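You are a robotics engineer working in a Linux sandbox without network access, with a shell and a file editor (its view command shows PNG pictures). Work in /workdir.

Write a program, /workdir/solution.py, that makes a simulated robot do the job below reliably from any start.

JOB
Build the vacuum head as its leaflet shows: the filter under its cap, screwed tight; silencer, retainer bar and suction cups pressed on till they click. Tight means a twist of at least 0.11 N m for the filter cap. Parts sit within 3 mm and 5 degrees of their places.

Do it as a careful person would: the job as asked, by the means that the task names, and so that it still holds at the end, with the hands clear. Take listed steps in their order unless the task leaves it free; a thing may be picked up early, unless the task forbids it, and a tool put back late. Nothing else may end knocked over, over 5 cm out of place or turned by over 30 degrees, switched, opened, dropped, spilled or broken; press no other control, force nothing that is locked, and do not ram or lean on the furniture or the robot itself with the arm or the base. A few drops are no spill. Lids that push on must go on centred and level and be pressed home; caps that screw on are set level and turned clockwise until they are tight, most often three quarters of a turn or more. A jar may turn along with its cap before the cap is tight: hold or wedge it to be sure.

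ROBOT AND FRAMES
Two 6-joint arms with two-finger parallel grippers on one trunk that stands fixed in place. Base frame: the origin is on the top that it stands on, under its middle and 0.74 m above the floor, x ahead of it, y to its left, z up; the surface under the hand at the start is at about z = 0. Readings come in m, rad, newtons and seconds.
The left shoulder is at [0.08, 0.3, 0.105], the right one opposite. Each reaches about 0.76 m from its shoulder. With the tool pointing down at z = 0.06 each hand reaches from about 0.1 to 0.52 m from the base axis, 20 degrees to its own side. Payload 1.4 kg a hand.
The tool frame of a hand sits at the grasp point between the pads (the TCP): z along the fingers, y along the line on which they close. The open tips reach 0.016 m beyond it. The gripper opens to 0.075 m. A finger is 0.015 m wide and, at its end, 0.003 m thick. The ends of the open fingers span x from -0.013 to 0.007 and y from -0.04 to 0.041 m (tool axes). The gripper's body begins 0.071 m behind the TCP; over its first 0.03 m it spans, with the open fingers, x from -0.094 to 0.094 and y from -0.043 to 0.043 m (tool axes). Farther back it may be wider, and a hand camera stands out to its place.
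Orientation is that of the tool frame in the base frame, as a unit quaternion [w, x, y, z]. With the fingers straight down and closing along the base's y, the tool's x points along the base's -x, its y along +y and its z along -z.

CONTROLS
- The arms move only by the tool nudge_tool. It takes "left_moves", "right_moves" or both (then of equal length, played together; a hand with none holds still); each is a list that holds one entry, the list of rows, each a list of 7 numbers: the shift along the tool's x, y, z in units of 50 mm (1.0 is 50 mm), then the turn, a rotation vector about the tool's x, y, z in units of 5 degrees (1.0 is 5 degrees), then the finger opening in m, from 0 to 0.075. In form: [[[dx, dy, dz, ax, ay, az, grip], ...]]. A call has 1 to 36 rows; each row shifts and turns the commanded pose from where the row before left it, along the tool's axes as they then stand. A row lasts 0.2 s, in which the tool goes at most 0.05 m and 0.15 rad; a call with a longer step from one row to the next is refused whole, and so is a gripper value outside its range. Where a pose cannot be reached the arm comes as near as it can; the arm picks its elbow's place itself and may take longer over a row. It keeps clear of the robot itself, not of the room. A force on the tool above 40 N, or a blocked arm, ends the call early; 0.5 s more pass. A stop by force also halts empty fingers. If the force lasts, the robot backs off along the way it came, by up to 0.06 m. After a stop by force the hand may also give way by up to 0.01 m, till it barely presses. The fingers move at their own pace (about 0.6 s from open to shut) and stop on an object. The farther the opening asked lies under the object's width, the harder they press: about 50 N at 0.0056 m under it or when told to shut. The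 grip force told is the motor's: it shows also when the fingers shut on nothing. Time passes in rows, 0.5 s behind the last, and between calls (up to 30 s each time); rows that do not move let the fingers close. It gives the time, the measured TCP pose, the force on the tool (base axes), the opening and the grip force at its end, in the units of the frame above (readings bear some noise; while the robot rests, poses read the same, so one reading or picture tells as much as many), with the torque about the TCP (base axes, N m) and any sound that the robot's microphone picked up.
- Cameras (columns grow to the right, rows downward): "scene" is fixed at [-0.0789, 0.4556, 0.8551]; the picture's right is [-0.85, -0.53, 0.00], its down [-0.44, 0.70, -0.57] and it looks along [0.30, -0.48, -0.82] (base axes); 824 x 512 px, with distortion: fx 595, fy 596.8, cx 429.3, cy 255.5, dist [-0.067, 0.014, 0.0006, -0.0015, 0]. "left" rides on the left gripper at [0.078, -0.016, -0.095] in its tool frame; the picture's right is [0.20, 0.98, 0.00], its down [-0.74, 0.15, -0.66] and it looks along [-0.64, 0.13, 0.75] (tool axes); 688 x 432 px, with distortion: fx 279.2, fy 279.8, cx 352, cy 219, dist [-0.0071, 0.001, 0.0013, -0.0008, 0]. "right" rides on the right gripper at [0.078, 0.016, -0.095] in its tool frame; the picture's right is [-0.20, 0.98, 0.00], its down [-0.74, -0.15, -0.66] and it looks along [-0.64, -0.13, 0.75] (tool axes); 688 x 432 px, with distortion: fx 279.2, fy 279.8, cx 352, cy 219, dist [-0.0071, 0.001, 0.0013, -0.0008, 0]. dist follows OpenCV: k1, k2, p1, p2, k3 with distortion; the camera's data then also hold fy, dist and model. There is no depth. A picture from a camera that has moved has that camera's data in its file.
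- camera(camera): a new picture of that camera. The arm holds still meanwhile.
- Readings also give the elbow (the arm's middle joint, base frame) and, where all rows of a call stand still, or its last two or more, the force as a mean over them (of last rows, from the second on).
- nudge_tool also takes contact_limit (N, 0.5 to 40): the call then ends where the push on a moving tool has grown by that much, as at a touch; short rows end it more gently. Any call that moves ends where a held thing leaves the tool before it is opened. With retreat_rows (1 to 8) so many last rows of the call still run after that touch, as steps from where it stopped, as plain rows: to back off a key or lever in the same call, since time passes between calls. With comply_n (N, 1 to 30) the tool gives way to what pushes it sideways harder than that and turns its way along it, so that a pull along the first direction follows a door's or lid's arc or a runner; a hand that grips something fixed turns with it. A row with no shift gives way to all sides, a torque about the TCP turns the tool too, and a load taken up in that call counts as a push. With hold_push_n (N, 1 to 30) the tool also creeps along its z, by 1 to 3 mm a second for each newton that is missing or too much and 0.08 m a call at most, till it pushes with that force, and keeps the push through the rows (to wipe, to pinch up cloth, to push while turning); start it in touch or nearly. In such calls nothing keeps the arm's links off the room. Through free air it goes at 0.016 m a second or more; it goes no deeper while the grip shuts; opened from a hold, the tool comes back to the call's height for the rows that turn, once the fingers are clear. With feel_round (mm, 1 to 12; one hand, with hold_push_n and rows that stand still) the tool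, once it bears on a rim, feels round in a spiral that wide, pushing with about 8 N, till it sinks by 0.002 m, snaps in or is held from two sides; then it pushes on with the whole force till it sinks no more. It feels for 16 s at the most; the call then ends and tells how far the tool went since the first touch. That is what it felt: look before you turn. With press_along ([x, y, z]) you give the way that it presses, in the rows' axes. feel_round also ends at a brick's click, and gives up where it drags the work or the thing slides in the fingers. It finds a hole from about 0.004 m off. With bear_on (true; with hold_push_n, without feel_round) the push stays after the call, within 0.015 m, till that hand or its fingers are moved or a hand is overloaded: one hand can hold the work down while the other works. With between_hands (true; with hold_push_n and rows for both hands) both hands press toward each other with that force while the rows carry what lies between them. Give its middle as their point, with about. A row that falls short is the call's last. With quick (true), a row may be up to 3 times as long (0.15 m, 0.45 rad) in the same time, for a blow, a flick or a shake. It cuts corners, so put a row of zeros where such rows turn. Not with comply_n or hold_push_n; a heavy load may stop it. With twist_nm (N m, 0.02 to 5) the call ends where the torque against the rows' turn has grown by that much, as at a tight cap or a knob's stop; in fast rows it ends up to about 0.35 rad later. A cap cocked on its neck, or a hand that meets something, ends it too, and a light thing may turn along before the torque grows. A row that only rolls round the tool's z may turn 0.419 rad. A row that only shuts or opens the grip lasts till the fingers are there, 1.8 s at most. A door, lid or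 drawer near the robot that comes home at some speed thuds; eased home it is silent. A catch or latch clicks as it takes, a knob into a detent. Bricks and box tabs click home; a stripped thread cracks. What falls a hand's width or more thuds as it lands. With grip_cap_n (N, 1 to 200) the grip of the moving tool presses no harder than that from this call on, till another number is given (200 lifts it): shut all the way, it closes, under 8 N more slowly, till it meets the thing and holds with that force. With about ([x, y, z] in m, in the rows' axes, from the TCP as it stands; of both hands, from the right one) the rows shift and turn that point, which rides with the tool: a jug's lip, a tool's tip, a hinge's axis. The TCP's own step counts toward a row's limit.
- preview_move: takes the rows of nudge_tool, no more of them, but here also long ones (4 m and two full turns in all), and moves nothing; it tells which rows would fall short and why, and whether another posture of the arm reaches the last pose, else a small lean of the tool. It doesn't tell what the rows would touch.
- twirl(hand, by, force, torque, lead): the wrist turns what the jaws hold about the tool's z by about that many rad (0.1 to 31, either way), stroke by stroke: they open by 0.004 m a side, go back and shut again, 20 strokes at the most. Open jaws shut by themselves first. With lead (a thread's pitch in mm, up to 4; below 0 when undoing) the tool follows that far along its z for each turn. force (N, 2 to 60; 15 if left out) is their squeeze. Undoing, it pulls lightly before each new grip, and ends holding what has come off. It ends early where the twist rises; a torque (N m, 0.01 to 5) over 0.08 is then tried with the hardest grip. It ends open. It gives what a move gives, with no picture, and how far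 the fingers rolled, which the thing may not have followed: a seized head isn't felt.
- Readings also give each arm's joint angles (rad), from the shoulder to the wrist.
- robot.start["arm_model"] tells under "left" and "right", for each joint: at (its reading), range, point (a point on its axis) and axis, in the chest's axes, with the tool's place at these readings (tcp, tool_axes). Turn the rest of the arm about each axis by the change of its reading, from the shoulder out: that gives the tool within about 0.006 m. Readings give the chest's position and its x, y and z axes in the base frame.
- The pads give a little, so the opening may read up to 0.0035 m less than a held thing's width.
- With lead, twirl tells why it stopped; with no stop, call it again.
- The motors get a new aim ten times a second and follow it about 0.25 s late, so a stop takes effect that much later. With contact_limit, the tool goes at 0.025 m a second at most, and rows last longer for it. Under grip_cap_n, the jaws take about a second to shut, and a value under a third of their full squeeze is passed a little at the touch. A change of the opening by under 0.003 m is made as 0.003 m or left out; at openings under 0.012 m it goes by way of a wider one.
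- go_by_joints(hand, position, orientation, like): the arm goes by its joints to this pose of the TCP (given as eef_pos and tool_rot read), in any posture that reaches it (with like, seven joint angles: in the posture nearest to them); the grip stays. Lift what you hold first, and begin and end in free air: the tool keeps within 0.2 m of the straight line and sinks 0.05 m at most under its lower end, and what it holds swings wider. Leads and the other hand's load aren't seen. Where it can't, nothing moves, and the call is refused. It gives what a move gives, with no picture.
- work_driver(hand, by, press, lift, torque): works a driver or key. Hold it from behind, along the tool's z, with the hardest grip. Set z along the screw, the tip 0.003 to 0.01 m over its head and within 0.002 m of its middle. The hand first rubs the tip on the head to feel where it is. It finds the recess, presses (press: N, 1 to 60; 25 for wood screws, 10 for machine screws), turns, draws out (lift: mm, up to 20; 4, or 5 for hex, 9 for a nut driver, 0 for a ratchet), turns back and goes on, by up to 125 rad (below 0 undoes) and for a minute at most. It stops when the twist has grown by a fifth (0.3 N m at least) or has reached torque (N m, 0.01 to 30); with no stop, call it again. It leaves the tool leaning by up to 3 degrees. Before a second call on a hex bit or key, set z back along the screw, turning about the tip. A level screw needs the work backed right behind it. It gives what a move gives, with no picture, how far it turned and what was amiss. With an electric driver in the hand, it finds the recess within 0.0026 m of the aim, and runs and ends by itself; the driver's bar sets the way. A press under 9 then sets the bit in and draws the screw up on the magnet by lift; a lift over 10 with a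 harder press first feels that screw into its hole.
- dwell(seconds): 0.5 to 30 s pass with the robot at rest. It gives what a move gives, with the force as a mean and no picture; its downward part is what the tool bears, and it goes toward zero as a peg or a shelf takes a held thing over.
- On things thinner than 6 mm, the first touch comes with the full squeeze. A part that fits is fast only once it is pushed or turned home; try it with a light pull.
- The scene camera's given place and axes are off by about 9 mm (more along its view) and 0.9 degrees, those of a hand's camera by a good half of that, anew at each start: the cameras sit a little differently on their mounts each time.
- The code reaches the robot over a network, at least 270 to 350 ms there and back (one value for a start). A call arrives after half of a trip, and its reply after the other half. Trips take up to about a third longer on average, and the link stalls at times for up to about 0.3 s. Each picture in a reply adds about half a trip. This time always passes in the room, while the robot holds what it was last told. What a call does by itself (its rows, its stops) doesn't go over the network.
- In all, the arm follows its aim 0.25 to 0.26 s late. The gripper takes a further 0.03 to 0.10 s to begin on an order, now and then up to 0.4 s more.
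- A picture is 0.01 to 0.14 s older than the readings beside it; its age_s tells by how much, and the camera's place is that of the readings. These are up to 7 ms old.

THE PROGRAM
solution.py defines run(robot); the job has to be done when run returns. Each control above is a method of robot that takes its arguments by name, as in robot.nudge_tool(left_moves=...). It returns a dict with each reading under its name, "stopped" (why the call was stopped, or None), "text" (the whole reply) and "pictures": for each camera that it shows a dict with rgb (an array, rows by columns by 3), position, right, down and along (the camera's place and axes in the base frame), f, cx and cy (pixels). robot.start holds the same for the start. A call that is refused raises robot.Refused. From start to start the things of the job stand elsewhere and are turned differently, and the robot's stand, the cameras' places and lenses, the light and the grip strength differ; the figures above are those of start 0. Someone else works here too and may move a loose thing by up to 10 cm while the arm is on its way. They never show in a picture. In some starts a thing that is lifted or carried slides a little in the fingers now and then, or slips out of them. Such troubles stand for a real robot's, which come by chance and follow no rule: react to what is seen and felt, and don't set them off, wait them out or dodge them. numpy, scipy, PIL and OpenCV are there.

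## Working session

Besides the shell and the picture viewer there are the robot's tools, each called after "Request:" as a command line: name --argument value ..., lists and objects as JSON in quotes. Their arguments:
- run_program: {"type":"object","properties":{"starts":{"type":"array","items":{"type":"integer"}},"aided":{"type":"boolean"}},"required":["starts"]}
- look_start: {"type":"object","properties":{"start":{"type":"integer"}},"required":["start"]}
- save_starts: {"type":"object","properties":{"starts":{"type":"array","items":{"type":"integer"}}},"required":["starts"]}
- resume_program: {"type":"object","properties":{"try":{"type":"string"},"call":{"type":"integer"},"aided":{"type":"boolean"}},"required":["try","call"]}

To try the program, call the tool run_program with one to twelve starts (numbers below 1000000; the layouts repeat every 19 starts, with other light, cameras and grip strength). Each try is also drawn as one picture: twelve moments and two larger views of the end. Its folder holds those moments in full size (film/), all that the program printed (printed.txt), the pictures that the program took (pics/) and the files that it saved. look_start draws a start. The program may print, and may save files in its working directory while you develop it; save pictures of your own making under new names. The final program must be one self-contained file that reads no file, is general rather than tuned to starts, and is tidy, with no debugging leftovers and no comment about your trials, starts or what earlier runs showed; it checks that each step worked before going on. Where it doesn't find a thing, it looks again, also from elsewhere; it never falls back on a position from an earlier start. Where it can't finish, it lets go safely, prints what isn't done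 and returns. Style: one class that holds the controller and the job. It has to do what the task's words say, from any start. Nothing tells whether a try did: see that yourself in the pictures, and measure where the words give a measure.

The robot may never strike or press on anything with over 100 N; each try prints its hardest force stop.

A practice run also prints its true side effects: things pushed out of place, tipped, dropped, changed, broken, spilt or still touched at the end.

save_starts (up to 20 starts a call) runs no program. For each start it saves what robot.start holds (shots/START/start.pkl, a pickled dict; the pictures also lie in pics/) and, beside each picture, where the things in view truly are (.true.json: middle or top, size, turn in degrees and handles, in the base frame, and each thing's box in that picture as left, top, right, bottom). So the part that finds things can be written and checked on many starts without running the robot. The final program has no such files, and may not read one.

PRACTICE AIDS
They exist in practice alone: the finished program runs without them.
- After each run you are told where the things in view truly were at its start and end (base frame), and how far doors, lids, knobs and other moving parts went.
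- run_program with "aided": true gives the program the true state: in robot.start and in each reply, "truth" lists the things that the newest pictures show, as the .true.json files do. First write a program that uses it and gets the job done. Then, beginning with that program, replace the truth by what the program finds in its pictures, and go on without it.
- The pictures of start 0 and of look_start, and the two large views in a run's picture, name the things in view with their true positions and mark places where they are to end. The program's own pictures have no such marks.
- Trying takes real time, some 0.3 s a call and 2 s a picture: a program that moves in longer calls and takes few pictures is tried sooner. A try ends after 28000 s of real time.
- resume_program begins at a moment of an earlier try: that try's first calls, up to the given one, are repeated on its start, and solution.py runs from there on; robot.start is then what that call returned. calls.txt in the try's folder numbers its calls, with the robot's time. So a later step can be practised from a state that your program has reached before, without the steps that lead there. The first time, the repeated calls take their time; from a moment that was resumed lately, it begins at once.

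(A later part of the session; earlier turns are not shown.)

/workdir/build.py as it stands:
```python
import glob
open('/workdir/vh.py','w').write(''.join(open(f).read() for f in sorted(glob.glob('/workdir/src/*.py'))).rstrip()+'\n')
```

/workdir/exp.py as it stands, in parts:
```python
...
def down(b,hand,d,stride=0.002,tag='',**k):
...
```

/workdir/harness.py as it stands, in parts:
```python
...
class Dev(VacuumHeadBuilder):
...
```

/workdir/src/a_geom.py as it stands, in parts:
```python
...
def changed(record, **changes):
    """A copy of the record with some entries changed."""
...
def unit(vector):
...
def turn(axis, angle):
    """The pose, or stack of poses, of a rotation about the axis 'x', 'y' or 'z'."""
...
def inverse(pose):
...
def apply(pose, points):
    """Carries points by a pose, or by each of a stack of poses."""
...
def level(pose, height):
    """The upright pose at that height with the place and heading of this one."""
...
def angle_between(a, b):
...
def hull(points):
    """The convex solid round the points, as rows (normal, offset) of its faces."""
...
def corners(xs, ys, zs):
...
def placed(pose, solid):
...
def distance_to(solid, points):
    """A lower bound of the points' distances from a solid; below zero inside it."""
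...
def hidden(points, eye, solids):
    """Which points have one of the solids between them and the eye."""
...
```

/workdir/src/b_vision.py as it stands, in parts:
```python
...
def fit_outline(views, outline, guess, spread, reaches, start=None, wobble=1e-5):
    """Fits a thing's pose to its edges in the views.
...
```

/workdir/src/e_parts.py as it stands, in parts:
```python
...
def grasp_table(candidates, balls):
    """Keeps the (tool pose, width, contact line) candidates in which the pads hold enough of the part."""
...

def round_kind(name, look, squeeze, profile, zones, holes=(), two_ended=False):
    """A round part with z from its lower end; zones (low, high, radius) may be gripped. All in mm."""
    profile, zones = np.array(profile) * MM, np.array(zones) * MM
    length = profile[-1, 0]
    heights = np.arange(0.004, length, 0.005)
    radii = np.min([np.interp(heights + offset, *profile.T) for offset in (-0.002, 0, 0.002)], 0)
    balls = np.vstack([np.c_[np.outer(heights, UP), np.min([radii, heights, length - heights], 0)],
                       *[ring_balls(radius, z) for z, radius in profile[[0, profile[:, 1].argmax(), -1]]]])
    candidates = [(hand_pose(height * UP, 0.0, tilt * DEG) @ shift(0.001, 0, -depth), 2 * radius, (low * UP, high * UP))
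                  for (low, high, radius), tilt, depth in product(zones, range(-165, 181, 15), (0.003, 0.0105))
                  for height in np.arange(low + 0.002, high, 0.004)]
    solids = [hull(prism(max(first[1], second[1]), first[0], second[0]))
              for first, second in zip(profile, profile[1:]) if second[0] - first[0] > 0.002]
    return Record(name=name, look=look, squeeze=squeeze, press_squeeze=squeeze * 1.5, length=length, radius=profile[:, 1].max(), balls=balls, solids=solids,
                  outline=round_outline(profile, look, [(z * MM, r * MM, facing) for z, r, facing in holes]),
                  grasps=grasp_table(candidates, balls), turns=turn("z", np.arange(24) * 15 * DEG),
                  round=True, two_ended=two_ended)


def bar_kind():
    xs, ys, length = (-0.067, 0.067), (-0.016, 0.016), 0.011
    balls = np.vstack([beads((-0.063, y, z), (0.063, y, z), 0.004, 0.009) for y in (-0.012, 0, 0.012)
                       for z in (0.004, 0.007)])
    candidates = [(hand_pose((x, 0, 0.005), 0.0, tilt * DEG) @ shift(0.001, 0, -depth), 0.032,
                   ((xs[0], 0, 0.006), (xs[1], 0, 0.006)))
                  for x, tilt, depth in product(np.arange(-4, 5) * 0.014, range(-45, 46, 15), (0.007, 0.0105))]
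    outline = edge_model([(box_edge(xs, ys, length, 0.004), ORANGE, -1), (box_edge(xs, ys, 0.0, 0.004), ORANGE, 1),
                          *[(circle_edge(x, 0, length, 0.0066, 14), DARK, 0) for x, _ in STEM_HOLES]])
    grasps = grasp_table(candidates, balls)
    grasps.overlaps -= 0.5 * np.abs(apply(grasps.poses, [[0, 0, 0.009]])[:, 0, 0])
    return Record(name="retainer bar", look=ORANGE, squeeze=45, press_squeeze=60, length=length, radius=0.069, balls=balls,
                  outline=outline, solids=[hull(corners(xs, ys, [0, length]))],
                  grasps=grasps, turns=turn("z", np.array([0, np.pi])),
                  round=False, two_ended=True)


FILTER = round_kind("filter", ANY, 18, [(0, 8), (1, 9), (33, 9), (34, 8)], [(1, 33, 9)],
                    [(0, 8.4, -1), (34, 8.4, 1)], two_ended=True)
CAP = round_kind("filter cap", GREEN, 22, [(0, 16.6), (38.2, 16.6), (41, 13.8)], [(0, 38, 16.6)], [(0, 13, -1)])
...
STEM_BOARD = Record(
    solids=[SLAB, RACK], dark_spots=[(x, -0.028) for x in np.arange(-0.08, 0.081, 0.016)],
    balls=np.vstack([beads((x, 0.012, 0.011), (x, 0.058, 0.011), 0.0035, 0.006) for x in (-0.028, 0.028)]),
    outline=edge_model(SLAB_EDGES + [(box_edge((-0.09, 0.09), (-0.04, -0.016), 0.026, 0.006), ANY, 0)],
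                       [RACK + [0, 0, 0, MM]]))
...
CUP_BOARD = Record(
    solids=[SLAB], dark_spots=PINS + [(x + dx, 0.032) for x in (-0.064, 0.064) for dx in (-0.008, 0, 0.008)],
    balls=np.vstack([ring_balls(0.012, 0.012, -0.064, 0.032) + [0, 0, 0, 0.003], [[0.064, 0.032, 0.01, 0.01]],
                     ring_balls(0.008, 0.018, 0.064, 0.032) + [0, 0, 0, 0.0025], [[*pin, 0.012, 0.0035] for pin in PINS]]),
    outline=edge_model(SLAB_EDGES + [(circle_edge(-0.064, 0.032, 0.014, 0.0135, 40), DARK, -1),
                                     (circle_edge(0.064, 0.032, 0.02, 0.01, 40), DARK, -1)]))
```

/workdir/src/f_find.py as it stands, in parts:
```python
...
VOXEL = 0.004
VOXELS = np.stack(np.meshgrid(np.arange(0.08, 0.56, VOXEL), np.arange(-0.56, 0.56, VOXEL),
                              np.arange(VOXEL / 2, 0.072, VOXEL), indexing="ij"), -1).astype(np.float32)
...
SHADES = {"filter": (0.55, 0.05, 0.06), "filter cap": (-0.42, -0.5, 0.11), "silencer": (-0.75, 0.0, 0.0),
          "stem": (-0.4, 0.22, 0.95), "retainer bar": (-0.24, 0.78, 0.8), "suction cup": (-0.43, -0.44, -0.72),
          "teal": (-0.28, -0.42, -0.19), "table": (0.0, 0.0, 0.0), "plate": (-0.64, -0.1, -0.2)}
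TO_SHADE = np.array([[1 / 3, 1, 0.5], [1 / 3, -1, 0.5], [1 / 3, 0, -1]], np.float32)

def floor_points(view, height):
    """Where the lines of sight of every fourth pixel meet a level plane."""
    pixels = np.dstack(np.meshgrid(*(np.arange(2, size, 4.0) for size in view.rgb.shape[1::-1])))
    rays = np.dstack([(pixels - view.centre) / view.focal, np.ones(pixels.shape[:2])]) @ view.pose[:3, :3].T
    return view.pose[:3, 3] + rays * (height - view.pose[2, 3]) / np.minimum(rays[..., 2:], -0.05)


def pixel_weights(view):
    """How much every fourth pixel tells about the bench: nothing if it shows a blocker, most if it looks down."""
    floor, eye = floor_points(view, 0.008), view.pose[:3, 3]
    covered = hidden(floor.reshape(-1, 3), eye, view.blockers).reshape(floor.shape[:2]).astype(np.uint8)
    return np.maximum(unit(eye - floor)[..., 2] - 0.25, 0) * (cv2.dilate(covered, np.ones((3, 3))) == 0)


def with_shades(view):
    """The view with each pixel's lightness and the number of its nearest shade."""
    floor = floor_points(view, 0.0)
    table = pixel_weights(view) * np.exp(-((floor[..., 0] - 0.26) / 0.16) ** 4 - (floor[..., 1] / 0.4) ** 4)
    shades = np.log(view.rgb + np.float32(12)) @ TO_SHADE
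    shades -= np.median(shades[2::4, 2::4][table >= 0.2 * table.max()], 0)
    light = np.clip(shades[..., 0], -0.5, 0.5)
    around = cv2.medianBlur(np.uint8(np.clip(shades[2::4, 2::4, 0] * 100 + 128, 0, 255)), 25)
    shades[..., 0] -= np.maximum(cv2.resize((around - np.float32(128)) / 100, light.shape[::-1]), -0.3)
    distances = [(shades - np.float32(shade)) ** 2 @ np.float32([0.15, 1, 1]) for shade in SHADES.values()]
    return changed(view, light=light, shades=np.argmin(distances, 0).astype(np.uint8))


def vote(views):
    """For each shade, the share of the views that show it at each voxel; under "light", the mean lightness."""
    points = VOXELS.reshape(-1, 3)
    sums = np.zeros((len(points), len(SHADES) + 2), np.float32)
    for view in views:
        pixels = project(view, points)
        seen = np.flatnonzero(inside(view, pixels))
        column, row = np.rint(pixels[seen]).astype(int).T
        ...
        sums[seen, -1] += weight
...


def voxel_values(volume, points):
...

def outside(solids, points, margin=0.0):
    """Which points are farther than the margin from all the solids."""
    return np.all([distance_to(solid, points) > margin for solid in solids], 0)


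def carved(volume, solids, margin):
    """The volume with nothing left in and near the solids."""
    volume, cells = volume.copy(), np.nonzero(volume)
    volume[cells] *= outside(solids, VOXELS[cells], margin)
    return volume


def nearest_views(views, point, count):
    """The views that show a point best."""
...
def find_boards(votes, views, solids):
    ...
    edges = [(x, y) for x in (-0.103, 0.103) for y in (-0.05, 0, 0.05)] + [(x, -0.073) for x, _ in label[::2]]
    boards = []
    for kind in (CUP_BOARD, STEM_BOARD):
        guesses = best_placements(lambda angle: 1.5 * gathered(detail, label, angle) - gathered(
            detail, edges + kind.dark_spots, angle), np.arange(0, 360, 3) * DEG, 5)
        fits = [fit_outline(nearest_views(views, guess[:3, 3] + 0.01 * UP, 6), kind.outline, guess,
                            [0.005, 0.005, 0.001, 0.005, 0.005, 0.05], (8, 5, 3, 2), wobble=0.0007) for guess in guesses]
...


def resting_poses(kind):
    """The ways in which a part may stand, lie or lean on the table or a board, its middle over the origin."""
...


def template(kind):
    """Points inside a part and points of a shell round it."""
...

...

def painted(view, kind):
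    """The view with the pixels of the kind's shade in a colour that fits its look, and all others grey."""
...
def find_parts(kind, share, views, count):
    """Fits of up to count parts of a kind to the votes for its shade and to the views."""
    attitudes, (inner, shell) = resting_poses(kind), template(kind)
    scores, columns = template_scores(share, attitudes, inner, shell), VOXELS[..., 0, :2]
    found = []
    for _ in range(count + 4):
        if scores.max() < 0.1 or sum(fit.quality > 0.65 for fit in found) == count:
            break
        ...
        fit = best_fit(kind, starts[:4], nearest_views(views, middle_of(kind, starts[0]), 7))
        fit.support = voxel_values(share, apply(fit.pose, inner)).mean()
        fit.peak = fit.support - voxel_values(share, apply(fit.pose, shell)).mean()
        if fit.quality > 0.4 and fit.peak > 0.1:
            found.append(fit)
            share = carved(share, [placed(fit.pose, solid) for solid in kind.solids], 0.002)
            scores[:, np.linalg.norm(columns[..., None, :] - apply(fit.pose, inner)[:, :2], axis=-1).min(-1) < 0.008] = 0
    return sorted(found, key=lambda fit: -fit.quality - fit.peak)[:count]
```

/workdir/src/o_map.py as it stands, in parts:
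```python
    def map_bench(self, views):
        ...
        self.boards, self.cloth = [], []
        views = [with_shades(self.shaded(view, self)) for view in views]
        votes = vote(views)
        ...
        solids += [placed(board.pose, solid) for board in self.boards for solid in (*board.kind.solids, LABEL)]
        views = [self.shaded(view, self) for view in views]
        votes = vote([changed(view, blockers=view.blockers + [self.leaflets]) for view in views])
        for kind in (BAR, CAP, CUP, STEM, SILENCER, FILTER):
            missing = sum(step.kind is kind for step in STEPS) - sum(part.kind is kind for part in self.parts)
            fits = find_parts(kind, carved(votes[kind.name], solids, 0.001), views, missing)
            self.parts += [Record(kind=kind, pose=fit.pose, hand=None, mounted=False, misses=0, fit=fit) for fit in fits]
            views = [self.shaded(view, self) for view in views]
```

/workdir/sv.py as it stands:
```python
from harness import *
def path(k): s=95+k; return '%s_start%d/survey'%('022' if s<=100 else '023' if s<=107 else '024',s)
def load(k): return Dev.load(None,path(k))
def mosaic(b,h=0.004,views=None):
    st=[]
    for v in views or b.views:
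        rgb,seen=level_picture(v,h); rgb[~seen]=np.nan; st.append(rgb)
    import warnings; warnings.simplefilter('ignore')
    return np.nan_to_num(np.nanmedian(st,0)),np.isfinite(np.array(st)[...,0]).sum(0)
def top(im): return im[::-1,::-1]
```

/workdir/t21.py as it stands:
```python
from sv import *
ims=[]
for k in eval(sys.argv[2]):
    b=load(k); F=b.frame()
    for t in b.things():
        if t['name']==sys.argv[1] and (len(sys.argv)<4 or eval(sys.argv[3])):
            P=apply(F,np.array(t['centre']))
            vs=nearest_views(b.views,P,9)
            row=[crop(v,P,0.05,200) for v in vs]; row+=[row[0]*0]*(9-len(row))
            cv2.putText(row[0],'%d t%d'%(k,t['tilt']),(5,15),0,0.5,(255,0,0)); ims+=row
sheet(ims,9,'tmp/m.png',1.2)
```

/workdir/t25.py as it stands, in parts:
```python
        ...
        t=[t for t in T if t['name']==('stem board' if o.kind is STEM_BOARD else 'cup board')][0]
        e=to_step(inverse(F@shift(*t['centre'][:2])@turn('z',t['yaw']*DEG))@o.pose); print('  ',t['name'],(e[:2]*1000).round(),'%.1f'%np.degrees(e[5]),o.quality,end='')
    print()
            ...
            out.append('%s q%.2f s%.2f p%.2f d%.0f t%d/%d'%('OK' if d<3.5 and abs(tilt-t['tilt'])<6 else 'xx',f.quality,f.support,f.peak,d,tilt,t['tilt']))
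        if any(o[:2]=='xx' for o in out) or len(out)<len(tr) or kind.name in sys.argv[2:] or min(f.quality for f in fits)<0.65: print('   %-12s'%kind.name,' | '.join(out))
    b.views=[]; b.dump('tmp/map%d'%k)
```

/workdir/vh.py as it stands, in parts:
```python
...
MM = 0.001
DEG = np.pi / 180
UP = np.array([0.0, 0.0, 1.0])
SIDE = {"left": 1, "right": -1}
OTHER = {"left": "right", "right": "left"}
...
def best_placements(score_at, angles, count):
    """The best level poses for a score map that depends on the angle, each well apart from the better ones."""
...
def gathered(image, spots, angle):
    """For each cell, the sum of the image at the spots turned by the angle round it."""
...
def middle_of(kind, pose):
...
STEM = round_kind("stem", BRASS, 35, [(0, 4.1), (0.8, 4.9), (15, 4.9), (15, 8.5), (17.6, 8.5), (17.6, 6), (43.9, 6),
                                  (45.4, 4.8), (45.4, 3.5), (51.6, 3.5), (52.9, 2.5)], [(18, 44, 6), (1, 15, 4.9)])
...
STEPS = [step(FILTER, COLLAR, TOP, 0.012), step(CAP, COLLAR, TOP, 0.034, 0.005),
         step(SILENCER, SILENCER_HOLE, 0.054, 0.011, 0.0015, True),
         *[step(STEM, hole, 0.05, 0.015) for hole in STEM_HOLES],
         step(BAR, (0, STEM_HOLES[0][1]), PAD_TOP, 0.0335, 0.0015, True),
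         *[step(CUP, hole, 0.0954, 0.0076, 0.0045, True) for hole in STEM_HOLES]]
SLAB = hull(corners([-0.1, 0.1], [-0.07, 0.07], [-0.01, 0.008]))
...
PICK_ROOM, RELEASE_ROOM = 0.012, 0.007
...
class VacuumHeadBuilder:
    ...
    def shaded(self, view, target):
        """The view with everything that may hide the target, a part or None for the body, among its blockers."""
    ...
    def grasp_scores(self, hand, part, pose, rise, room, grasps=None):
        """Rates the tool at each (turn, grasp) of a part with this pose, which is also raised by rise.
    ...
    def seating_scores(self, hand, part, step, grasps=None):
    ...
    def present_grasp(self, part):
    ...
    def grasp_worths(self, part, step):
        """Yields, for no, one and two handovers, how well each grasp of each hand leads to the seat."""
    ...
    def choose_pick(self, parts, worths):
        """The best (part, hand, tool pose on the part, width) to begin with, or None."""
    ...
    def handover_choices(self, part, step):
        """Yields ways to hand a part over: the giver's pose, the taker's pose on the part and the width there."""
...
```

```bash
cd /workdir; python3 - <<'E'
s=open('src/f_find.py').read()
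i=s.index('def floor_points'); j=s.index('def vote(')
s=s[:i]+'''def pixel_weights(view):
    """How much every fourth pixel tells about the bench: nothing if it shows a blocker, most if it looks down."""
    eye, pixels = view.pose[:3, 3], np.dstack(np.meshgrid(*(np.arange(2, size, 4) for size in view.rgb.shape[1::-1])))
    rays = np.dstack([(pixels - view.centre) / view.focal, np.ones(pixels.shape[:2])]) @ view.pose[:3, :3].T
    floor = eye + rays * (0.008 - eye[2]) / np.minimum(rays[..., 2:], -0.05)
    covered = hidden(floor.reshape(-1, 3), eye, view.blockers).reshape(floor.shape[:2]).astype(np.uint8)
    return np.maximum(-unit(rays)[..., 2] - 0.25, 0) * (cv2.dilate(covered, np.ones((3, 3))) == 0)


def with_shades(views):
    """Yields the views of one camera with each pixel's lightness and the number of its nearest shade."""
    pictures = [np.log(view.rgb + np.float32(12)) @ TO_SHADE for view in views]
    cast = np.median([picture[::8, ::8] for picture in pictures], (0, 1, 2))
    for view, picture in zip(views, pictures):
        shades = picture - cast
        grey = (np.abs(shades[2::4, 2::4, 1:]).max(-1) < 0.1) & (pixel_weights(view) > 0.2)
        shades[..., 0] -= np.median(shades[2::4, 2::4, 0][grey]) if grey.any() else 0
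        light = np.clip(shades[..., 0], -0.5, 0.5)
        around = cv2.medianBlur(np.uint8(np.clip(shades[2::4, 2::4, 0] * 100 + 128, 0, 255)), 25)
        shades[..., 0] -= np.maximum(cv2.resize((around - np.float32(128)) / 100, light.shape[::-1]), -0.3)
        distances = [(shades - np.float32(shade)) ** 2 @ np.float32([0.15, 1, 1]) for shade in SHADES.values()]
        yield changed(view, light=light, shades=np.argmin(distances, 0).astype(np.uint8))


'''+s[j:]
s=s.replace("for kind in (CUP_BOARD, STEM_BOARD):","for kind in (STEM_BOARD, CUP_BOARD):")
s=s.replace("np.arange(0, 360, 3) * DEG, 5)\n","np.arange(0, 360, 3) * DEG, 4)\n        guesses += [guess @ turn(\"z\", np.pi) for guess in guesses]\n")
i=s.index('def template(kind)'); j=s.index('def painted(')
s=s[:i]+'''def template(kind, pose):
    """Points inside a part, where it shows its shade, and points of a shell round them."""
    points = [apply(pose, spots) for spots in kind.template]
    lowest = max(points[0][:, 2].max() - kind.lit_depth, 0.0)
    return [spots[spots[:, 2] > lowest][:80] for spots in points]


def template_scores(share, kind, poses):
    """For each pose, shifted to each column of voxels, by how much the votes inside exceed those round it."""
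    rim, (rows, columns, _) = 22, share.shape
    padded = np.pad(np.moveaxis(share, 2, 0), [(0, 2), (rim, rim), (rim, rim)])
    scores = np.zeros((len(poses), rows, columns), np.float32)
    for score, pose in zip(scores, poses):
        for points, sign in zip(template(kind, pose), (1, -1)):
            cells = np.rint(points / VOXEL + [rim, rim, -0.5]).astype(int)
            score += sign * sum(padded[z, x:x + rows, y:y + columns] for x, y, z in cells) / len(cells)
    return scores


'''+s[j:]
s=s.replace('''    attitudes, (inner, shell) = resting_poses(kind), template(kind)
    scores, columns = template_scores(share, attitudes, inner, shell), VOXELS[..., 0, :2]''','''    attitudes = resting_poses(kind)
    scores, columns = template_scores(share, kind, attitudes), VOXELS[..., 0, :2]''')
s=s.replace("sum(fit.quality > 0.65 for fit in found)","sum(fit.quality + fit.peak > 1.15 for fit in found)")
s=s.replace('''        fit.support = voxel_values(share, apply(fit.pose, inner)).mean()
        fit.peak = fit.support - voxel_values(share, apply(fit.pose, shell)).mean()
''','''        inner, shell = template(kind, fit.pose)
        if not len(inner):
            continue
        fit.support = voxel_values(share, inner).mean()
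        fit.peak = fit.support - voxel_values(share, shell).mean()
''')
s=s.replace("apply(fit.pose, inner)[:, :2]","inner[:, :2]")
open('src/f_find.py','w').write(s)
s=open('src/o_map.py').read()
s=s.replace("views = [with_shades(self.shaded(view, self)) for view in views]","""views = [shades for hand in SIDE
                 for shades in with_shades([self.shaded(view, self) for view in views if view.hand == hand])]""")
open('src/o_map.py','w').write(s)
s=open('src/e_parts.py').read()
s=s.replace('''def round_kind(name, look, squeeze, profile, zones, holes=(), two_ended=False):''','''def outside(solids, points, margin=0.0):
    """Which points are farther than the margin from all the solids."""
    return np.all([distance_to(solid, points) > margin for solid in solids], 0)


def scatter(solids, balls):
    """Random points inside the solids, and random points of a shell round them."""
    points = np.random.default_rng(0).uniform(balls[:, :3].min(0) - 0.015, balls[:, :3].max(0) + 0.015, (12000, 3))
    return points[~outside(solids, points, -MM)], points[outside(solids, points, 0.002) & ~outside(solids, points, 0.007)]


def round_kind(name, look, squeeze, profile, zones, holes=(), two_ended=False, lit_depth=1.0):''')
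s=s.replace("round=True, two_ended=two_ended)","round=True, two_ended=two_ended, template=scatter(solids, balls), lit_depth=lit_depth)")
s=s.replace("outline=outline, solids=[hull(corners(xs, ys, [0, length]))],","outline=outline, solids=solids, template=scatter(solids, balls), lit_depth=1.0,")
s=s.replace("    grasps = grasp_table(candidates, balls)\n","    grasps, solids = grasp_table(candidates, balls), [hull(corners(xs, ys, [0, length]))]\n")
s=s.replace("(34, 8.4, 1)], two_ended=True)","(34, 8.4, 1)], two_ended=True, lit_depth=0.009)")
open('src/e_parts.py','w').write(s)
s=open('src/f_find.py').read()
i=s.index('def outside('); j=s.index('def carved(')
s=s[:i]+s[j:]
open('src/f_find.py','w').write(s)
E
python3 build.py; export OMP_NUM_THREADS=1 OPENBLAS_NUM_THREADS=1
time (python3 t25.py "range(0,10)" filter > tmp/a.txt & python3 t25.py "range(10,19)" filter > tmp/b.txt; wait); cat tmp/a.txt tmp/b.txt | cut -c1-300
```

```text
== 0 t 21 cloth 2   stem board [-2. -1.] -0.1 [0.55, 0.44, 0.89, 0.22, 0.43, 0.56, 0.57, 0.19]   cup board [ 0. -1.] -0.1 [0.78, 0.45, 0.29, 0.24, 0.44, 0.78, 0.38, 0.23]
   filter       OK q0.85 s0.57 p0.40 d1 t0/0
== 1 t 23 cloth 2   stem board [-0. -2.] 0.4 [0.85, 0.33, 0.23, 0.26, 0.55, 0.22, 0.24, 0.29]   cup board [1. 1.] 0.3 [0.68, 0.33, 0.68, 0.22, 0.43, 0.15, 0.41, 0.22]
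   filter       OK q0.86 s0.78 p0.61 d1 t0/0
== 2 t 22 cloth 2   stem board [-0. -1.] -0.2 [0.79, 0.57, 0.29, 0.22, 0.52, 0.41, 0.21, 0.27]   cup board [ 1. -2.] -0.4 [0.67, 0.34, 0.68, 0.36, 0.41, 0.28, 0.46, 0.26]
   filter       OK q0.86 s0.68 p0.49 d1 t0/0
== 3 t 26 cloth 3   stem board [477.  15.] -1.1 [0.56, 0.46, 0.31, 0.24, 0.46, 0.57, 0.31, 0.23]   cup board [-475.  -25.] 0.5 [0.64, 0.23, 0.33, 0.28, 0.46, 0.29, 0.47, 0.13]
   filter       
== 4 t 31 cloth 2   stem board [-1. -0.] -0.1 [0.82, 0.84, 0.17, 0.2, 0.57, 0.55, 0.17, 0.15]   cup board [1. 0.] 0.1 [0.67, 0.2, 0.67, 0.36, 0.41, 0.17, 0.39, 0.2]
   stem         OK q0.91 s0.86 p0.67 d0 t0/0 | xx q0.57 s0.20 p0.11 d193 t70/0 | xx q0.54 s0.20 p0.13 d151 t86/0
   filter       OK q0.81 s0.71 p0.57 d2 t1/0
== 5 t 37 cloth 2   stem board [-1.  1.] -0.3 [0.89, 0.6, 0.43, 0.23, 0.48, 0.42, 0.61, 0.2]   cup board [ 0. -1.] -0.3 [0.71, 0.47, 0.72, 0.21, 0.47, 0.71, 0.47, 0.21]
   filter       OK q0.83 s0.71 p0.56 d1 t0/0
== 6 t 28 cloth 2   stem board [-1.  1.] -0.1 [0.84, 0.38, 0.24, 0.22, 0.55, 0.55, 0.2, 0.19]   cup board [ 1. -1.] -0.1 [0.66, 0.44, 0.2, 0.65, 0.43, 0.65, 0.2, 0.44]
   filter       OK q0.81 s0.71 p0.54 d1 t0/0
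== 7 t 25 cloth 2   stem board [-0. -0.] -0.4 [0.56, 0.84, 0.22, 0.25, 0.46, 0.55, 0.2, 0.22]   cup board [ 0. -1.] -0.1 [0.68, 0.22, 0.31, 0.3, 0.46, 0.23, 0.4, 0.24]
   filter       OK q0.79 s0.69 p0.50 d1 t4/0
== 8 t 22 cloth 2   stem board [ 1. -2.] 0.5 [0.61, 0.83, 0.39, 0.21, 0.4, 0.5, 0.61, 0.2]   cup board [1. 1.] 0.3 [0.72, 0.46, 0.73, 0.27, 0.45, 0.73, 0.48, 0.23]
   filter       OK q0.91 s0.71 p0.50 d1 t89/90
== 9 t 32 cloth 2   stem board [-1. -1.] 0.1 [0.57, 0.8, 0.43, 0.25, 0.44, 0.54, 0.55, 0.27]   cup board [ 1. -1.] 0.1 [0.71, 0.46, 0.26, 0.21, 0.46, 0.7, 0.2, 0.17]
   filter       OK q0.84 s0.67 p0.49 d0 t0/0
== 10 t 22 cloth 2   stem board [-0. -1.] 0.4 [0.84, 0.44, 0.09, 0.26, 0.55, 0.57, 0.06, 0.26]   cup board [1. 1.] 0.3 [0.73, 0.31, 0.43, 0.31, 0.44, 0.29, 0.73, 0.41]
   filter       OK q0.84 s0.70 p0.52 d2 t0/0
== 11 t 31 cloth 2   stem board [-1. -1.] -0.1 [0.59, 0.83, 0.44, 0.22, 0.46, 0.46, 0.62, 0.21]   cup board [0. 0.] 0.1 [0.72, 0.46, 0.23, 0.72, 0.43, 0.72, 0.19, 0.47]
   stem         OK q0.88 s0.91 p0.71 d1 t1/0 | OK q0.87 s0.90 p0.71 d1 t0/0 | OK q0.71 s0.87 p0.67 d1 t57/57 | xx q0.52 s0.34 p0.21 d222 t79/57
   filter       OK q0.81 s0.62 p0.45 d1 t0/0
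== 12 t 31 cloth 2   stem board [-2.  1.] -0.1 [0.85, 0.59, 0.45, 0.39, 0.49, 0.45, 0.58, 0.35]   cup board [ 0. -1.] -0.3 [0.73, 0.44, 0.72, 0.3, 0.44, 0.73, 0.41, 0.25]
   stem         OK q0.88 s0.89 p0.72 d1 t95/96 | OK q0.76 s0.86 p0.65 d2 t57/58 | xx q0.59 s0.38 p0.28 d238 t87/0 | xx q0.53 s0.46 p0.29 d161 t90/0
   filter       OK q0.80 s0.64 p0.47 d1 t0/0
== 13 t 20 cloth 2   stem board [-1. -0.] 0.2 [0.57, 0.87, 0.39, 0.45, 0.42, 0.59, 0.29, 0.59]   cup board [-0. -0.] 0.0 [0.74, 0.39, 0.32, 0.3, 0.42, 0.2, 0.37, 0.39]
   filter       OK q0.79 s0.72 p0.57 d0 t0/0
== 14 t 23 cloth 2   stem board [-0. -0.] -0.4 [0.61, 0.83, 0.26, 0.49, 0.44, 0.49, 0.23, 0.25]   cup board [ 0. -1.] -0.0 [0.75, 0.74, 0.21, 0.41, 0.48, 0.45, 0.24, 0.25]
   filter       OK q0.86 s0.68 p0.53 d2 t0/0
== 15 t 33 cloth 1   stem board [-1. -2.] 0.3 [0.59, 0.79, 0.5, 0.79, 0.5, 0.54, 0.59, 0.51]   cup board [0. 0.] 0.4 [0.76, 0.47, 0.72, 0.22, 0.47, 0.76, 0.47, 0.23]
   stem         OK q0.90 s0.90 p0.68 d2 t0/0 | OK q0.89 s0.91 p0.64 d1 t0/0 | OK q0.83 s0.88 p0.65 d3 t1/0
   filter       OK q0.81 s0.66 p0.50 d1 t0/0
== 16 t 25 cloth 2   stem board [ 0. -1.] 0.1 [0.84, 0.22, 0.31, 0.84, 0.5, 0.19, 0.24, 0.51]   cup board [ 1. -0.] -0.0 [0.72, 0.72, 0.33, 0.32, 0.43, 0.23, 0.36, 0.35]
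   filter       OK q0.78 s0.64 p0.47 d1 t0/0
== 17 t 26 cloth 2   stem board [-2.  0.] -0.1 [0.59, 0.86, 0.43, 0.22, 0.43, 0.56, 0.59, 0.2]   cup board [1. 0.] 0.0 [0.71, 0.42, 0.27, 0.29, 0.43, 0.7, 0.19, 0.37]
   filter       OK q0.77 s0.78 p0.64 d1 t0/0
== 18 t 22 cloth 2   stem board [481.  -1.] 0.1 [0.44, 0.59, 0.27, 0.25, 0.58, 0.43, 0.38, 0.31]   cup board [-481.   -1.] 0.0 [0.31, 0.6, 0.43, 0.25, 0.37, 0.44, 0.55, 0.21]
   filter       OK q0.88 s0.82 p0.58 d0 t88/90
real	4m30.767s
user	8m15.491s
sys	0m6.884s
```

```bash
cd /workdir; python3 - <<'E'
s=open('src/f_find.py').read()
i=s.index("    boards = []\n    for kind in (STEM"); j=s.index("def resting_poses")
s=s[:i]+'''    boards, kinds = [], [STEM_BOARD, CUP_BOARD]
    while kinds:
        guesses = best_placements(lambda angle: 1.5 * gathered(detail, label, angle) - gathered(
            detail, edges + kinds[0].dark_spots, angle), np.arange(0, 360, 3) * DEG, 4)
        fits = [(fit_outline(nearest_views(views, guess[:3, 3] + 0.01 * UP, 6), kind.outline, guess @ turn("z", yaw),
                             [0.005, 0.005, 0.001, 0.005, 0.005, 0.05], (8, 5, 3, 2), wobble=0.0007), k)
                for guess, yaw, (k, kind) in product(guesses, (0, np.pi), enumerate(kinds))]
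        fit, k = max(fits, key=lambda pair: pair[0].quality)
        if fit.quality < 0.45:
            break
        boards.append(Record(kind=kinds.pop(k), pose=level(fit.pose, 0.0), quality=[round(f.quality,2) for f,_ in fits]))
        detail *= outside([placed(boards[-1].pose, SLAB)], points)
    return boards


'''+s[j:]
open('src/f_find.py','w').write(s)
s=open('src/o_map.py').read()
s=s.replace('''        views = [self.shaded(view, self) for view in views]
        votes = vote([changed(view, blockers=view.blockers + [self.leaflets]) for view in views])
''','''        masks = [self.leaflets] + [solid - [0, 0, 0, 0.003] for solid in self.cloth]
        votes = vote([changed(view, blockers=view.blockers + masks) for view in views])
''')
s=s.replace('''            fits = find_parts(kind, carved(votes[kind.name], solids, 0.001), views, missing)''','''            fits = find_parts(kind, carved(votes[kind.name], solids, 0.001),
                              [self.shaded(view, self) for view in views], missing)''')
s=s.replace('''            views = [self.shaded(view, self) for view in views]
''','')
open('src/o_map.py','w').write(s)
s=open('t25.py').read()
s=s.replace("min(f.quality for f in fits)<0.65","min(f.quality+f.peak for f in fits)<1.2").replace(",o.quality,end",",max(o.quality),end")
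open('t25.py','w').write(s)
E
python3 build.py; export OMP_NUM_THREADS=1 OPENBLAS_NUM_THREADS=1
time (python3 t25.py "range(0,10)"  > tmp/a.txt & python3 t25.py "range(10,19)"  > tmp/b.txt; wait); cat tmp/a.txt tmp/b.txt | cut -c1-300
```

```text
== 0 t 22 cloth 2   stem board [-2. -1.] -0.1 0.89   cup board [ 0. -1.] -0.1 0.78
== 1 t 24 cloth 2   stem board [-0. -2.] 0.4 0.85   cup board [1. 1.] 0.3 0.68
== 2 t 24 cloth 2   stem board [-0. -1.] -0.2 0.79   cup board [ 1. -2.] -0.4 0.68
== 3 t 28 cloth 3   cup board [ 1. -2.] -0.1 0.74   stem board [-0.  0.] -0.5 0.87
   filter       OK q0.77 s0.50 p0.31 d2 t0/0
== 4 t 23 cloth 2   stem board [-1. -0.] -0.1 0.84   cup board [1. 0.] 0.1 0.67
== 5 t 34 cloth 2   stem board [-1.  1.] -0.3 0.89   cup board [ 0. -1.] -0.3 0.72
   silencer     OK q0.67 s0.55 p0.32 d2 t90/90
== 6 t 24 cloth 2   stem board [-1.  1.] -0.1 0.84   cup board [ 1. -1.] -0.1 0.66
== 7 t 24 cloth 2   stem board [-0. -0.] -0.4 0.84   cup board [ 0. -1.] -0.1 0.68
== 8 t 22 cloth 2   stem board [ 1. -2.] 0.5 0.83   cup board [1. 1.] 0.3 0.73
== 9 t 22 cloth 2   stem board [-1. -1.] 0.1 0.8   cup board [ 1. -1.] 0.1 0.71
   silencer     OK q0.71 s0.91 p0.45 d1 t89/90
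== 10 t 23 cloth 2   stem board [-0. -1.] 0.4 0.84   cup board [1. 1.] 0.3 0.73
== 11 t 32 cloth 2   stem board [-1. -1.] -0.1 0.83   cup board [0. 0.] 0.1 0.72
   silencer     OK q0.73 s0.60 p0.30 d1 t89/90
== 12 t 25 cloth 2   stem board [-2.  1.] -0.1 0.85   cup board [ 0. -1.] -0.3 0.73
== 13 t 22 cloth 2   stem board [-1. -0.] 0.2 0.87   cup board [-0. -0.] 0.0 0.74
== 14 t 22 cloth 2   stem board [-0. -0.] -0.4 0.83   cup board [ 0. -1.] -0.0 0.75
== 15 t 28 cloth 1   stem board [-1. -2.] 0.3 0.79   cup board [0. 0.] 0.4 0.76
== 16 t 22 cloth 2   stem board [ 0. -1.] 0.1 0.84   cup board [ 1. -0.] -0.0 0.72
== 17 t 23 cloth 2   stem board [-2.  0.] -0.1 0.86   cup board [1. 0.] 0.0 0.71
== 18 t 20 cloth 2   cup board [ 0. -1.] 0.1 0.72   stem board [-1. -1.] 0.0 0.84
real	4m10.047s
user	7m38.542s
sys	0m6.760s
```

```bash
cd /workdir
sed -i 's/if fit.quality > 0.4 and fit.peak > 0.1:/if fit.quality > 0.45 and fit.peak > 0.15 and fit.quality + fit.peak > 0.85:/' src/f_find.py; python3 build.py
cat > t27.py <<'E'
from sv import *
import time
for k in eval(sys.argv[1]):
    b=Dev.load(None,'../tmp/map%d'%k); t0=time.process_time(); out=[]
    for i,st in enumerate(STEPS):
        parts=[p for p in b.parts if p.kind is st.kind and not p.mounted]
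        lv=[]
        def W():
            for w in b.grasp_worths(parts[0],st): lv.append(w); yield w
        ch=b.choose_pick(parts,W())
        if ch is None:
            part=parts[0]
            out.append('%s:NONE(pick %s seat %s)'%(st.kind.name,[int(np.isfinite(b.grasp_scores(h,part,part.pose,0.03,PICK_ROOM)[1]).sum()) for h in SIDE],[int(np.isfinite(lv[0][h]).sum()) for h in SIDE]))
        else:
            part,hand,g,w=ch; s='%s%d t%d'%(hand[0],len(lv)-1,np.degrees(angle_between(g[:3,2],-UP)))
            part.hand,part.pose,part.width=hand,inverse(g),w; b.held[hand]=part
            for n in range(3):
                b.reading[part.hand+'_gripper_width']=part.width
                if np.isfinite(b.seating_scores(part.hand,part,st,b.present_grasp(part))[1].max()): break
                c=next(b.handover_choices(part,st),None)
                if c is None: s+=' NOHO'; break
                b.held[part.hand]=None; part.hand=OTHER[part.hand]; part.pose=inverse(c[1]); part.width=c[2]; b.held[part.hand]=part; s+='>t%d'%np.degrees(angle_between(c[1][:3,2],-UP))
            else: s+=' LOOP'
            b.held[part.hand]=None; out.append(st.kind.name[-4:]+':'+s)
            for h in SIDE: b.reading[h+'_gripper_width']=0.075
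        part.hand=None; part.mounted=True; part.pose=st.seat
    print(k,'%.0fs'%(time.process_time()-t0),' | '.join(out),flush=True)
E
export OMP_NUM_THREADS=1 OPENBLAS_NUM_THREADS=1
time (python3 t27.py "range(0,10)"  > tmp/a.txt & python3 t27.py "range(10,19)"  > tmp/b.txt; wait); cat tmp/a.txt tmp/b.txt | cut -c1-400
```

```text
0 22s lter:l0 t0 |  cap:r0 t29 | ncer:r0 t59 | stem:l0 t0 | stem:l0 t0 | stem:l0 t15 | stem:r0 t15 |  bar:l0 t15 |  cup:r0 t15 |  cup:r0 t15 |  cup:r0 t15 |  cup:r0 t29
1 22s lter:l0 t15 |  cap:r0 t75 | ncer:r1 t104>t14 | stem:l0 t15 | stem:l0 t15 | stem:l1 t105>t29 | stem:l1 t90>t29 |  bar:l0 t14 |  cup:l0 t15 |  cup:r0 t29 |  cup:r0 t29 |  cup:r0 t29
2 23s lter:r0 t14 |  cap:r0 t59 | ncer:r0 t75 | stem:l0 t15 | stem:l0 t0 | stem:l0 t0 | stem:l1 t105>t15 |  bar:l0 t15 |  cup:l0 t15 |  cup:r0 t29 |  cup:r0 t29 |  cup:r1 t180>t14
3 21s lter:r0 t15 |  cap:r0 t44 | ncer:r0 t59 | stem:l0 t0 | stem:l0 t0 | stem:l0 t0 | stem:l1 t105>t29 |  bar:l0 t0 |  cup:l0 t15 |  cup:l0 t14 |  cup:l0 t15 |  cup:l0 t29
4 21s lter:r0 t14 |  cap:l0 t44 | ncer:l1 t104>t14 | stem:l0 t15 | stem:l0 t15 | stem:l0 t15 | stem:l0 t15 |  bar:l0 t15 |  cup:r0 t15 |  cup:l0 t15 |  cup:l0 t29 |  cup:r0 t29
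5 25s lter:l0 t0 |  cap:r1 t89>t0 | silencer:NONE(pick [0, 0] seat [95, 88]) | stem:l0 t0 | stem:l0 t0 | stem:l0 t0 | stem:l0 t59 |  bar:l0 t0 |  cup:l0 t15 |  cup:l0 t15 |  cup:l0 t15 |  cup:l0 t15
6 23s lter:r0 t15 |  cap:r1 t104>t15 | ncer:l0 t44 | stem:l0 t15 | stem:l0 t15 | stem:l0 t15 | stem:l0 t15 |  bar:l0 t15 |  cup:r0 t15 |  cup:r0 t15 |  cup:r0 t15 |  cup:r0 t15
7 27s lter:r0 t14 |  cap:r1 t165>t14 | silencer:NONE(pick [0, 0] seat [78, 105]) | stem:l0 t15 | stem:r0 t0 | stem:l0 t15 | stem:l0 t15 |  bar:l0 t15 |  cup:r0 t15 |  cup:r0 t15 |  cup:r0 t15 |  cup:r0 t15
8 22s lter:r0 t59 |  cap:r1 t165>t15 | ncer:r0 t75 | stem:l0 t14 | stem:l0 t14 | stem:l0 t14 | stem:l0 t15 |  bar:l0 t15 |  cup:r0 t15 |  cup:r0 t14 |  cup:r0 t14 |  cup:r0 t14
9 21s lter:r0 t15 |  cap:r0 t44 | silencer:NONE(pick [0, 0] seat [98, 102]) | stem:l0 t15 | stem:l0 t14 | stem:l0 t15 | stem:l0 t15 |  bar:l0 t15 |  cup:l0 t29 |  cup:r0 t29 |  cup:r0 t75 |  cup:r1 t165>t15
10 25s lter:r0 t15 |  cap:r0 t75 | ncer:l1 t135>t15 | stem:l0 t15 | stem:l0 t75 | stem:l1 t119>t15 | stem:NONE(pick [1, 0] seat [43, 79]) |  bar:l0 t15 |  cup:r0 t15 |  cup:l0 t15 |  cup:r0 t15 |  cup:r1 t150>t29
11 20s lter:r0 t15 |  cap:l0 t14 | silencer:NONE(pick [0, 0] seat [101, 54]) | stem:l0 t0 | stem:l0 t15 | stem:l0 t15 | stem:l0 t59 |  bar:l0 t14 |  cup:l0 t15 |  cup:r0 t15 |  cup:l0 t29 |  cup:r0 t29
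12 18s lter:r0 t0 |  cap:r0 t75 | ncer:r0 t75 | stem:l0 t15 | stem:l0 t15 | stem:l0 t59 | stem:l1 t119>t0 |  bar:l0 t14 |  cup:r0 t15 |  cup:r0 t15 |  cup:r0 t15 |  cup:r0 t29
13 24s lter:r0 t0 |  cap:l1 t105>t15 | ncer:r0 t44 | stem:r0 t0 | stem:l0 t14 | stem:l0 t0 | stem:l0 t14 |  bar:l0 t15 |  cup:r0 t14 |  cup:r0 t15 |  cup:r0 t15 |  cup:r0 t15
14 20s lter:r0 t15 |  cap:r0 t44 | ncer:r1 t119>t15 | stem:r0 t15 | stem:l0 t29 | stem:l0 t29 | stem:l0 t29 |  bar:l0 t29 |  cup:r0 t15 |  cup:r0 t15 |  cup:r0 t15 |  cup:r0 t15
15 24s lter:l0 t0 |  cap:r0 t59 | ncer:r0 t14 | stem:l0 t0 | stem:l0 t0 | stem:l0 t0 | stem:l0 t0 |  bar:l0 t0 |  cup:l0 t14 |  cup:l0 t15 |  cup:l0 t14 |  cup:l1 t165>t29
16 19s lter:r0 t29 |  cap:r0 t44 | ncer:l0 t44 | stem:l0 t14 | stem:l0 t15 | stem:l0 t15 | stem:l0 t14 |  bar:l0 t14 |  cup:l0 t15 |  cup:l0 t14 |  cup:r0 t29 |  cup:r0 t15
17 20s lter:r0 t15 |  cap:r0 t44 | ncer:r0 t75 | stem:l0 t14 | stem:l0 t0 | stem:l0 t0 | stem:l0 t0 |  bar:l0 t14 |  cup:l0 t15 |  cup:r0 t15 |  cup:r0 t15 |  cup:r0 t15
18 30s lter:l1 t89>t29 | filter cap:NONE(pick [0, 0] seat [117, 127]) | ncer:r0 t75 | stem:l0 t0 | stem:l0 t0 | stem:l0 t0 | stem:r1 t89>t0 |  bar:l0 t14 |  cup:r0 t15 |  cup:l0 t0 |  cup:l0 t45 |  cup:r2 t0>t150>t75
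real	3m48.765s
user	7m7.165s
sys	0m1.659s
```

```bash
cd /workdir; (python3 t21.py "silencer" "[7,9]"; cp tmp/m.png tmp/m1.png; python3 t21.py "filter cap" "[18,5]"; python3 - <<'E'
import cv2,numpy as np
cv2.imwrite('tmp/m.png',np.vstack([cv2.imread('tmp/m1.png'),cv2.imread('tmp/m.png')]))
E
); cat > t28.py <<'E'
from sv import *
for k,n in ((5,'silencer'),(7,'silencer'),(9,'silencer'),(11,'silencer'),(10,'stem'),(18,'filter cap')):
    b=Dev.load(None,'../tmp/map%d'%k)
    for part in b.parts:
        if part.kind.name!=n or abs(part.pose[2,2])>0.9: continue
        print(k,n,(middle_of(part.kind,part.pose)*1000).round(),part.pose[:3,2].round(2))
        for name in ('all','cloth','boards','parts','leaflets'):
            c=Dev.load(None,'../tmp/map%d'%k)
            if name=='leaflets': c.leaflets=None
            elif name!='all': setattr(c,name,[])
            if name!='parts': c.parts=[p for p in c.parts if not np.allclose(p.pose,part.pose) and p.kind not in (FILTER,CAP)]
            print('   without',name,[int(np.isfinite(c.grasp_scores(h,part,part.pose,0.03,PICK_ROOM)[1]).sum()) for h in SIDE],[int(np.isfinite(c.grasp_scores(h,part,part.pose,0.03,0.005)[1]).sum()) for h in SIDE],end='')
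        print()
E
python3 t28.py
```

```text
5 silencer [ 276. -270.   10.] [-1.    0.09 -0.01]
   without all [0, 0] [0, 0]   without cloth [0, 45] [0, 45]   without boards [0, 0] [0, 0]   without parts [0, 0] [0, 0]   without leaflets [0, 0] [0, 0]
7 silencer [ 356. -259.   18.] [-0.07  1.    0.01]
   without all [0, 0] [0, 6]   without cloth [0, 0] [0, 6]   without boards [0, 147] [0, 148]   without parts [0, 0] [0, 7]   without leaflets [0, 0] [0, 6]
9 silencer [ 350. -335.   10.] [ 1.  -0.1  0. ]
   without all [0, 0] [0, 12]   without cloth [0, 0] [0, 12]   without boards [0, 40] [0, 40]   without parts [0, 0] [0, 12]   without leaflets [0, 0] [0, 12]
11 silencer [ 342. -310.   10.] [-0.85 -0.52  0.01]
   without all [0, 0] [0, 0]   without cloth [0, 40] [0, 40]   without boards [0, 0] [0, 0]   without parts [0, 0] [0, 0]   without leaflets [0, 0] [0, 0]
10 stem [345. 138.   7.] [ 0.79 -0.6  -0.12]
   without all [3, 0] [3, 0]   without cloth [3, 0] [3, 0]   without boards [8, 0] [8, 0]   without parts [3, 0] [3, 0]   without leaflets [3, 0] [3, 0]
10 stem [319. 347.  21.] [-0.01 -0.92  0.4 ]
   without all [48, 0] [49, 0]   without cloth [51, 0] [52, 0]   without boards [57, 0] [57, 0]   without parts [87, 0] [88, 0]   without leaflets [48, 0] [49, 0]
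10 stem [286. 399.   9.] [ 0.18  0.98 -0.09]
   without all [11, 0] [12, 0]   without cloth [23, 0] [26, 0]   without boards [16, 0] [18, 0]   without parts [11, 0] [12, 0]   without leaflets [11, 0] [12, 0]
18 filter cap [ 414. -188.   17.] [ 0.03  1.   -0.04]
   without all [0, 0] [0, 0]   without cloth [0, 0] [0, 0]   without boards [0, 0] [0, 0]   without parts [0, 0] [0, 0]   without leaflets [18, 180] [18, 180]
```

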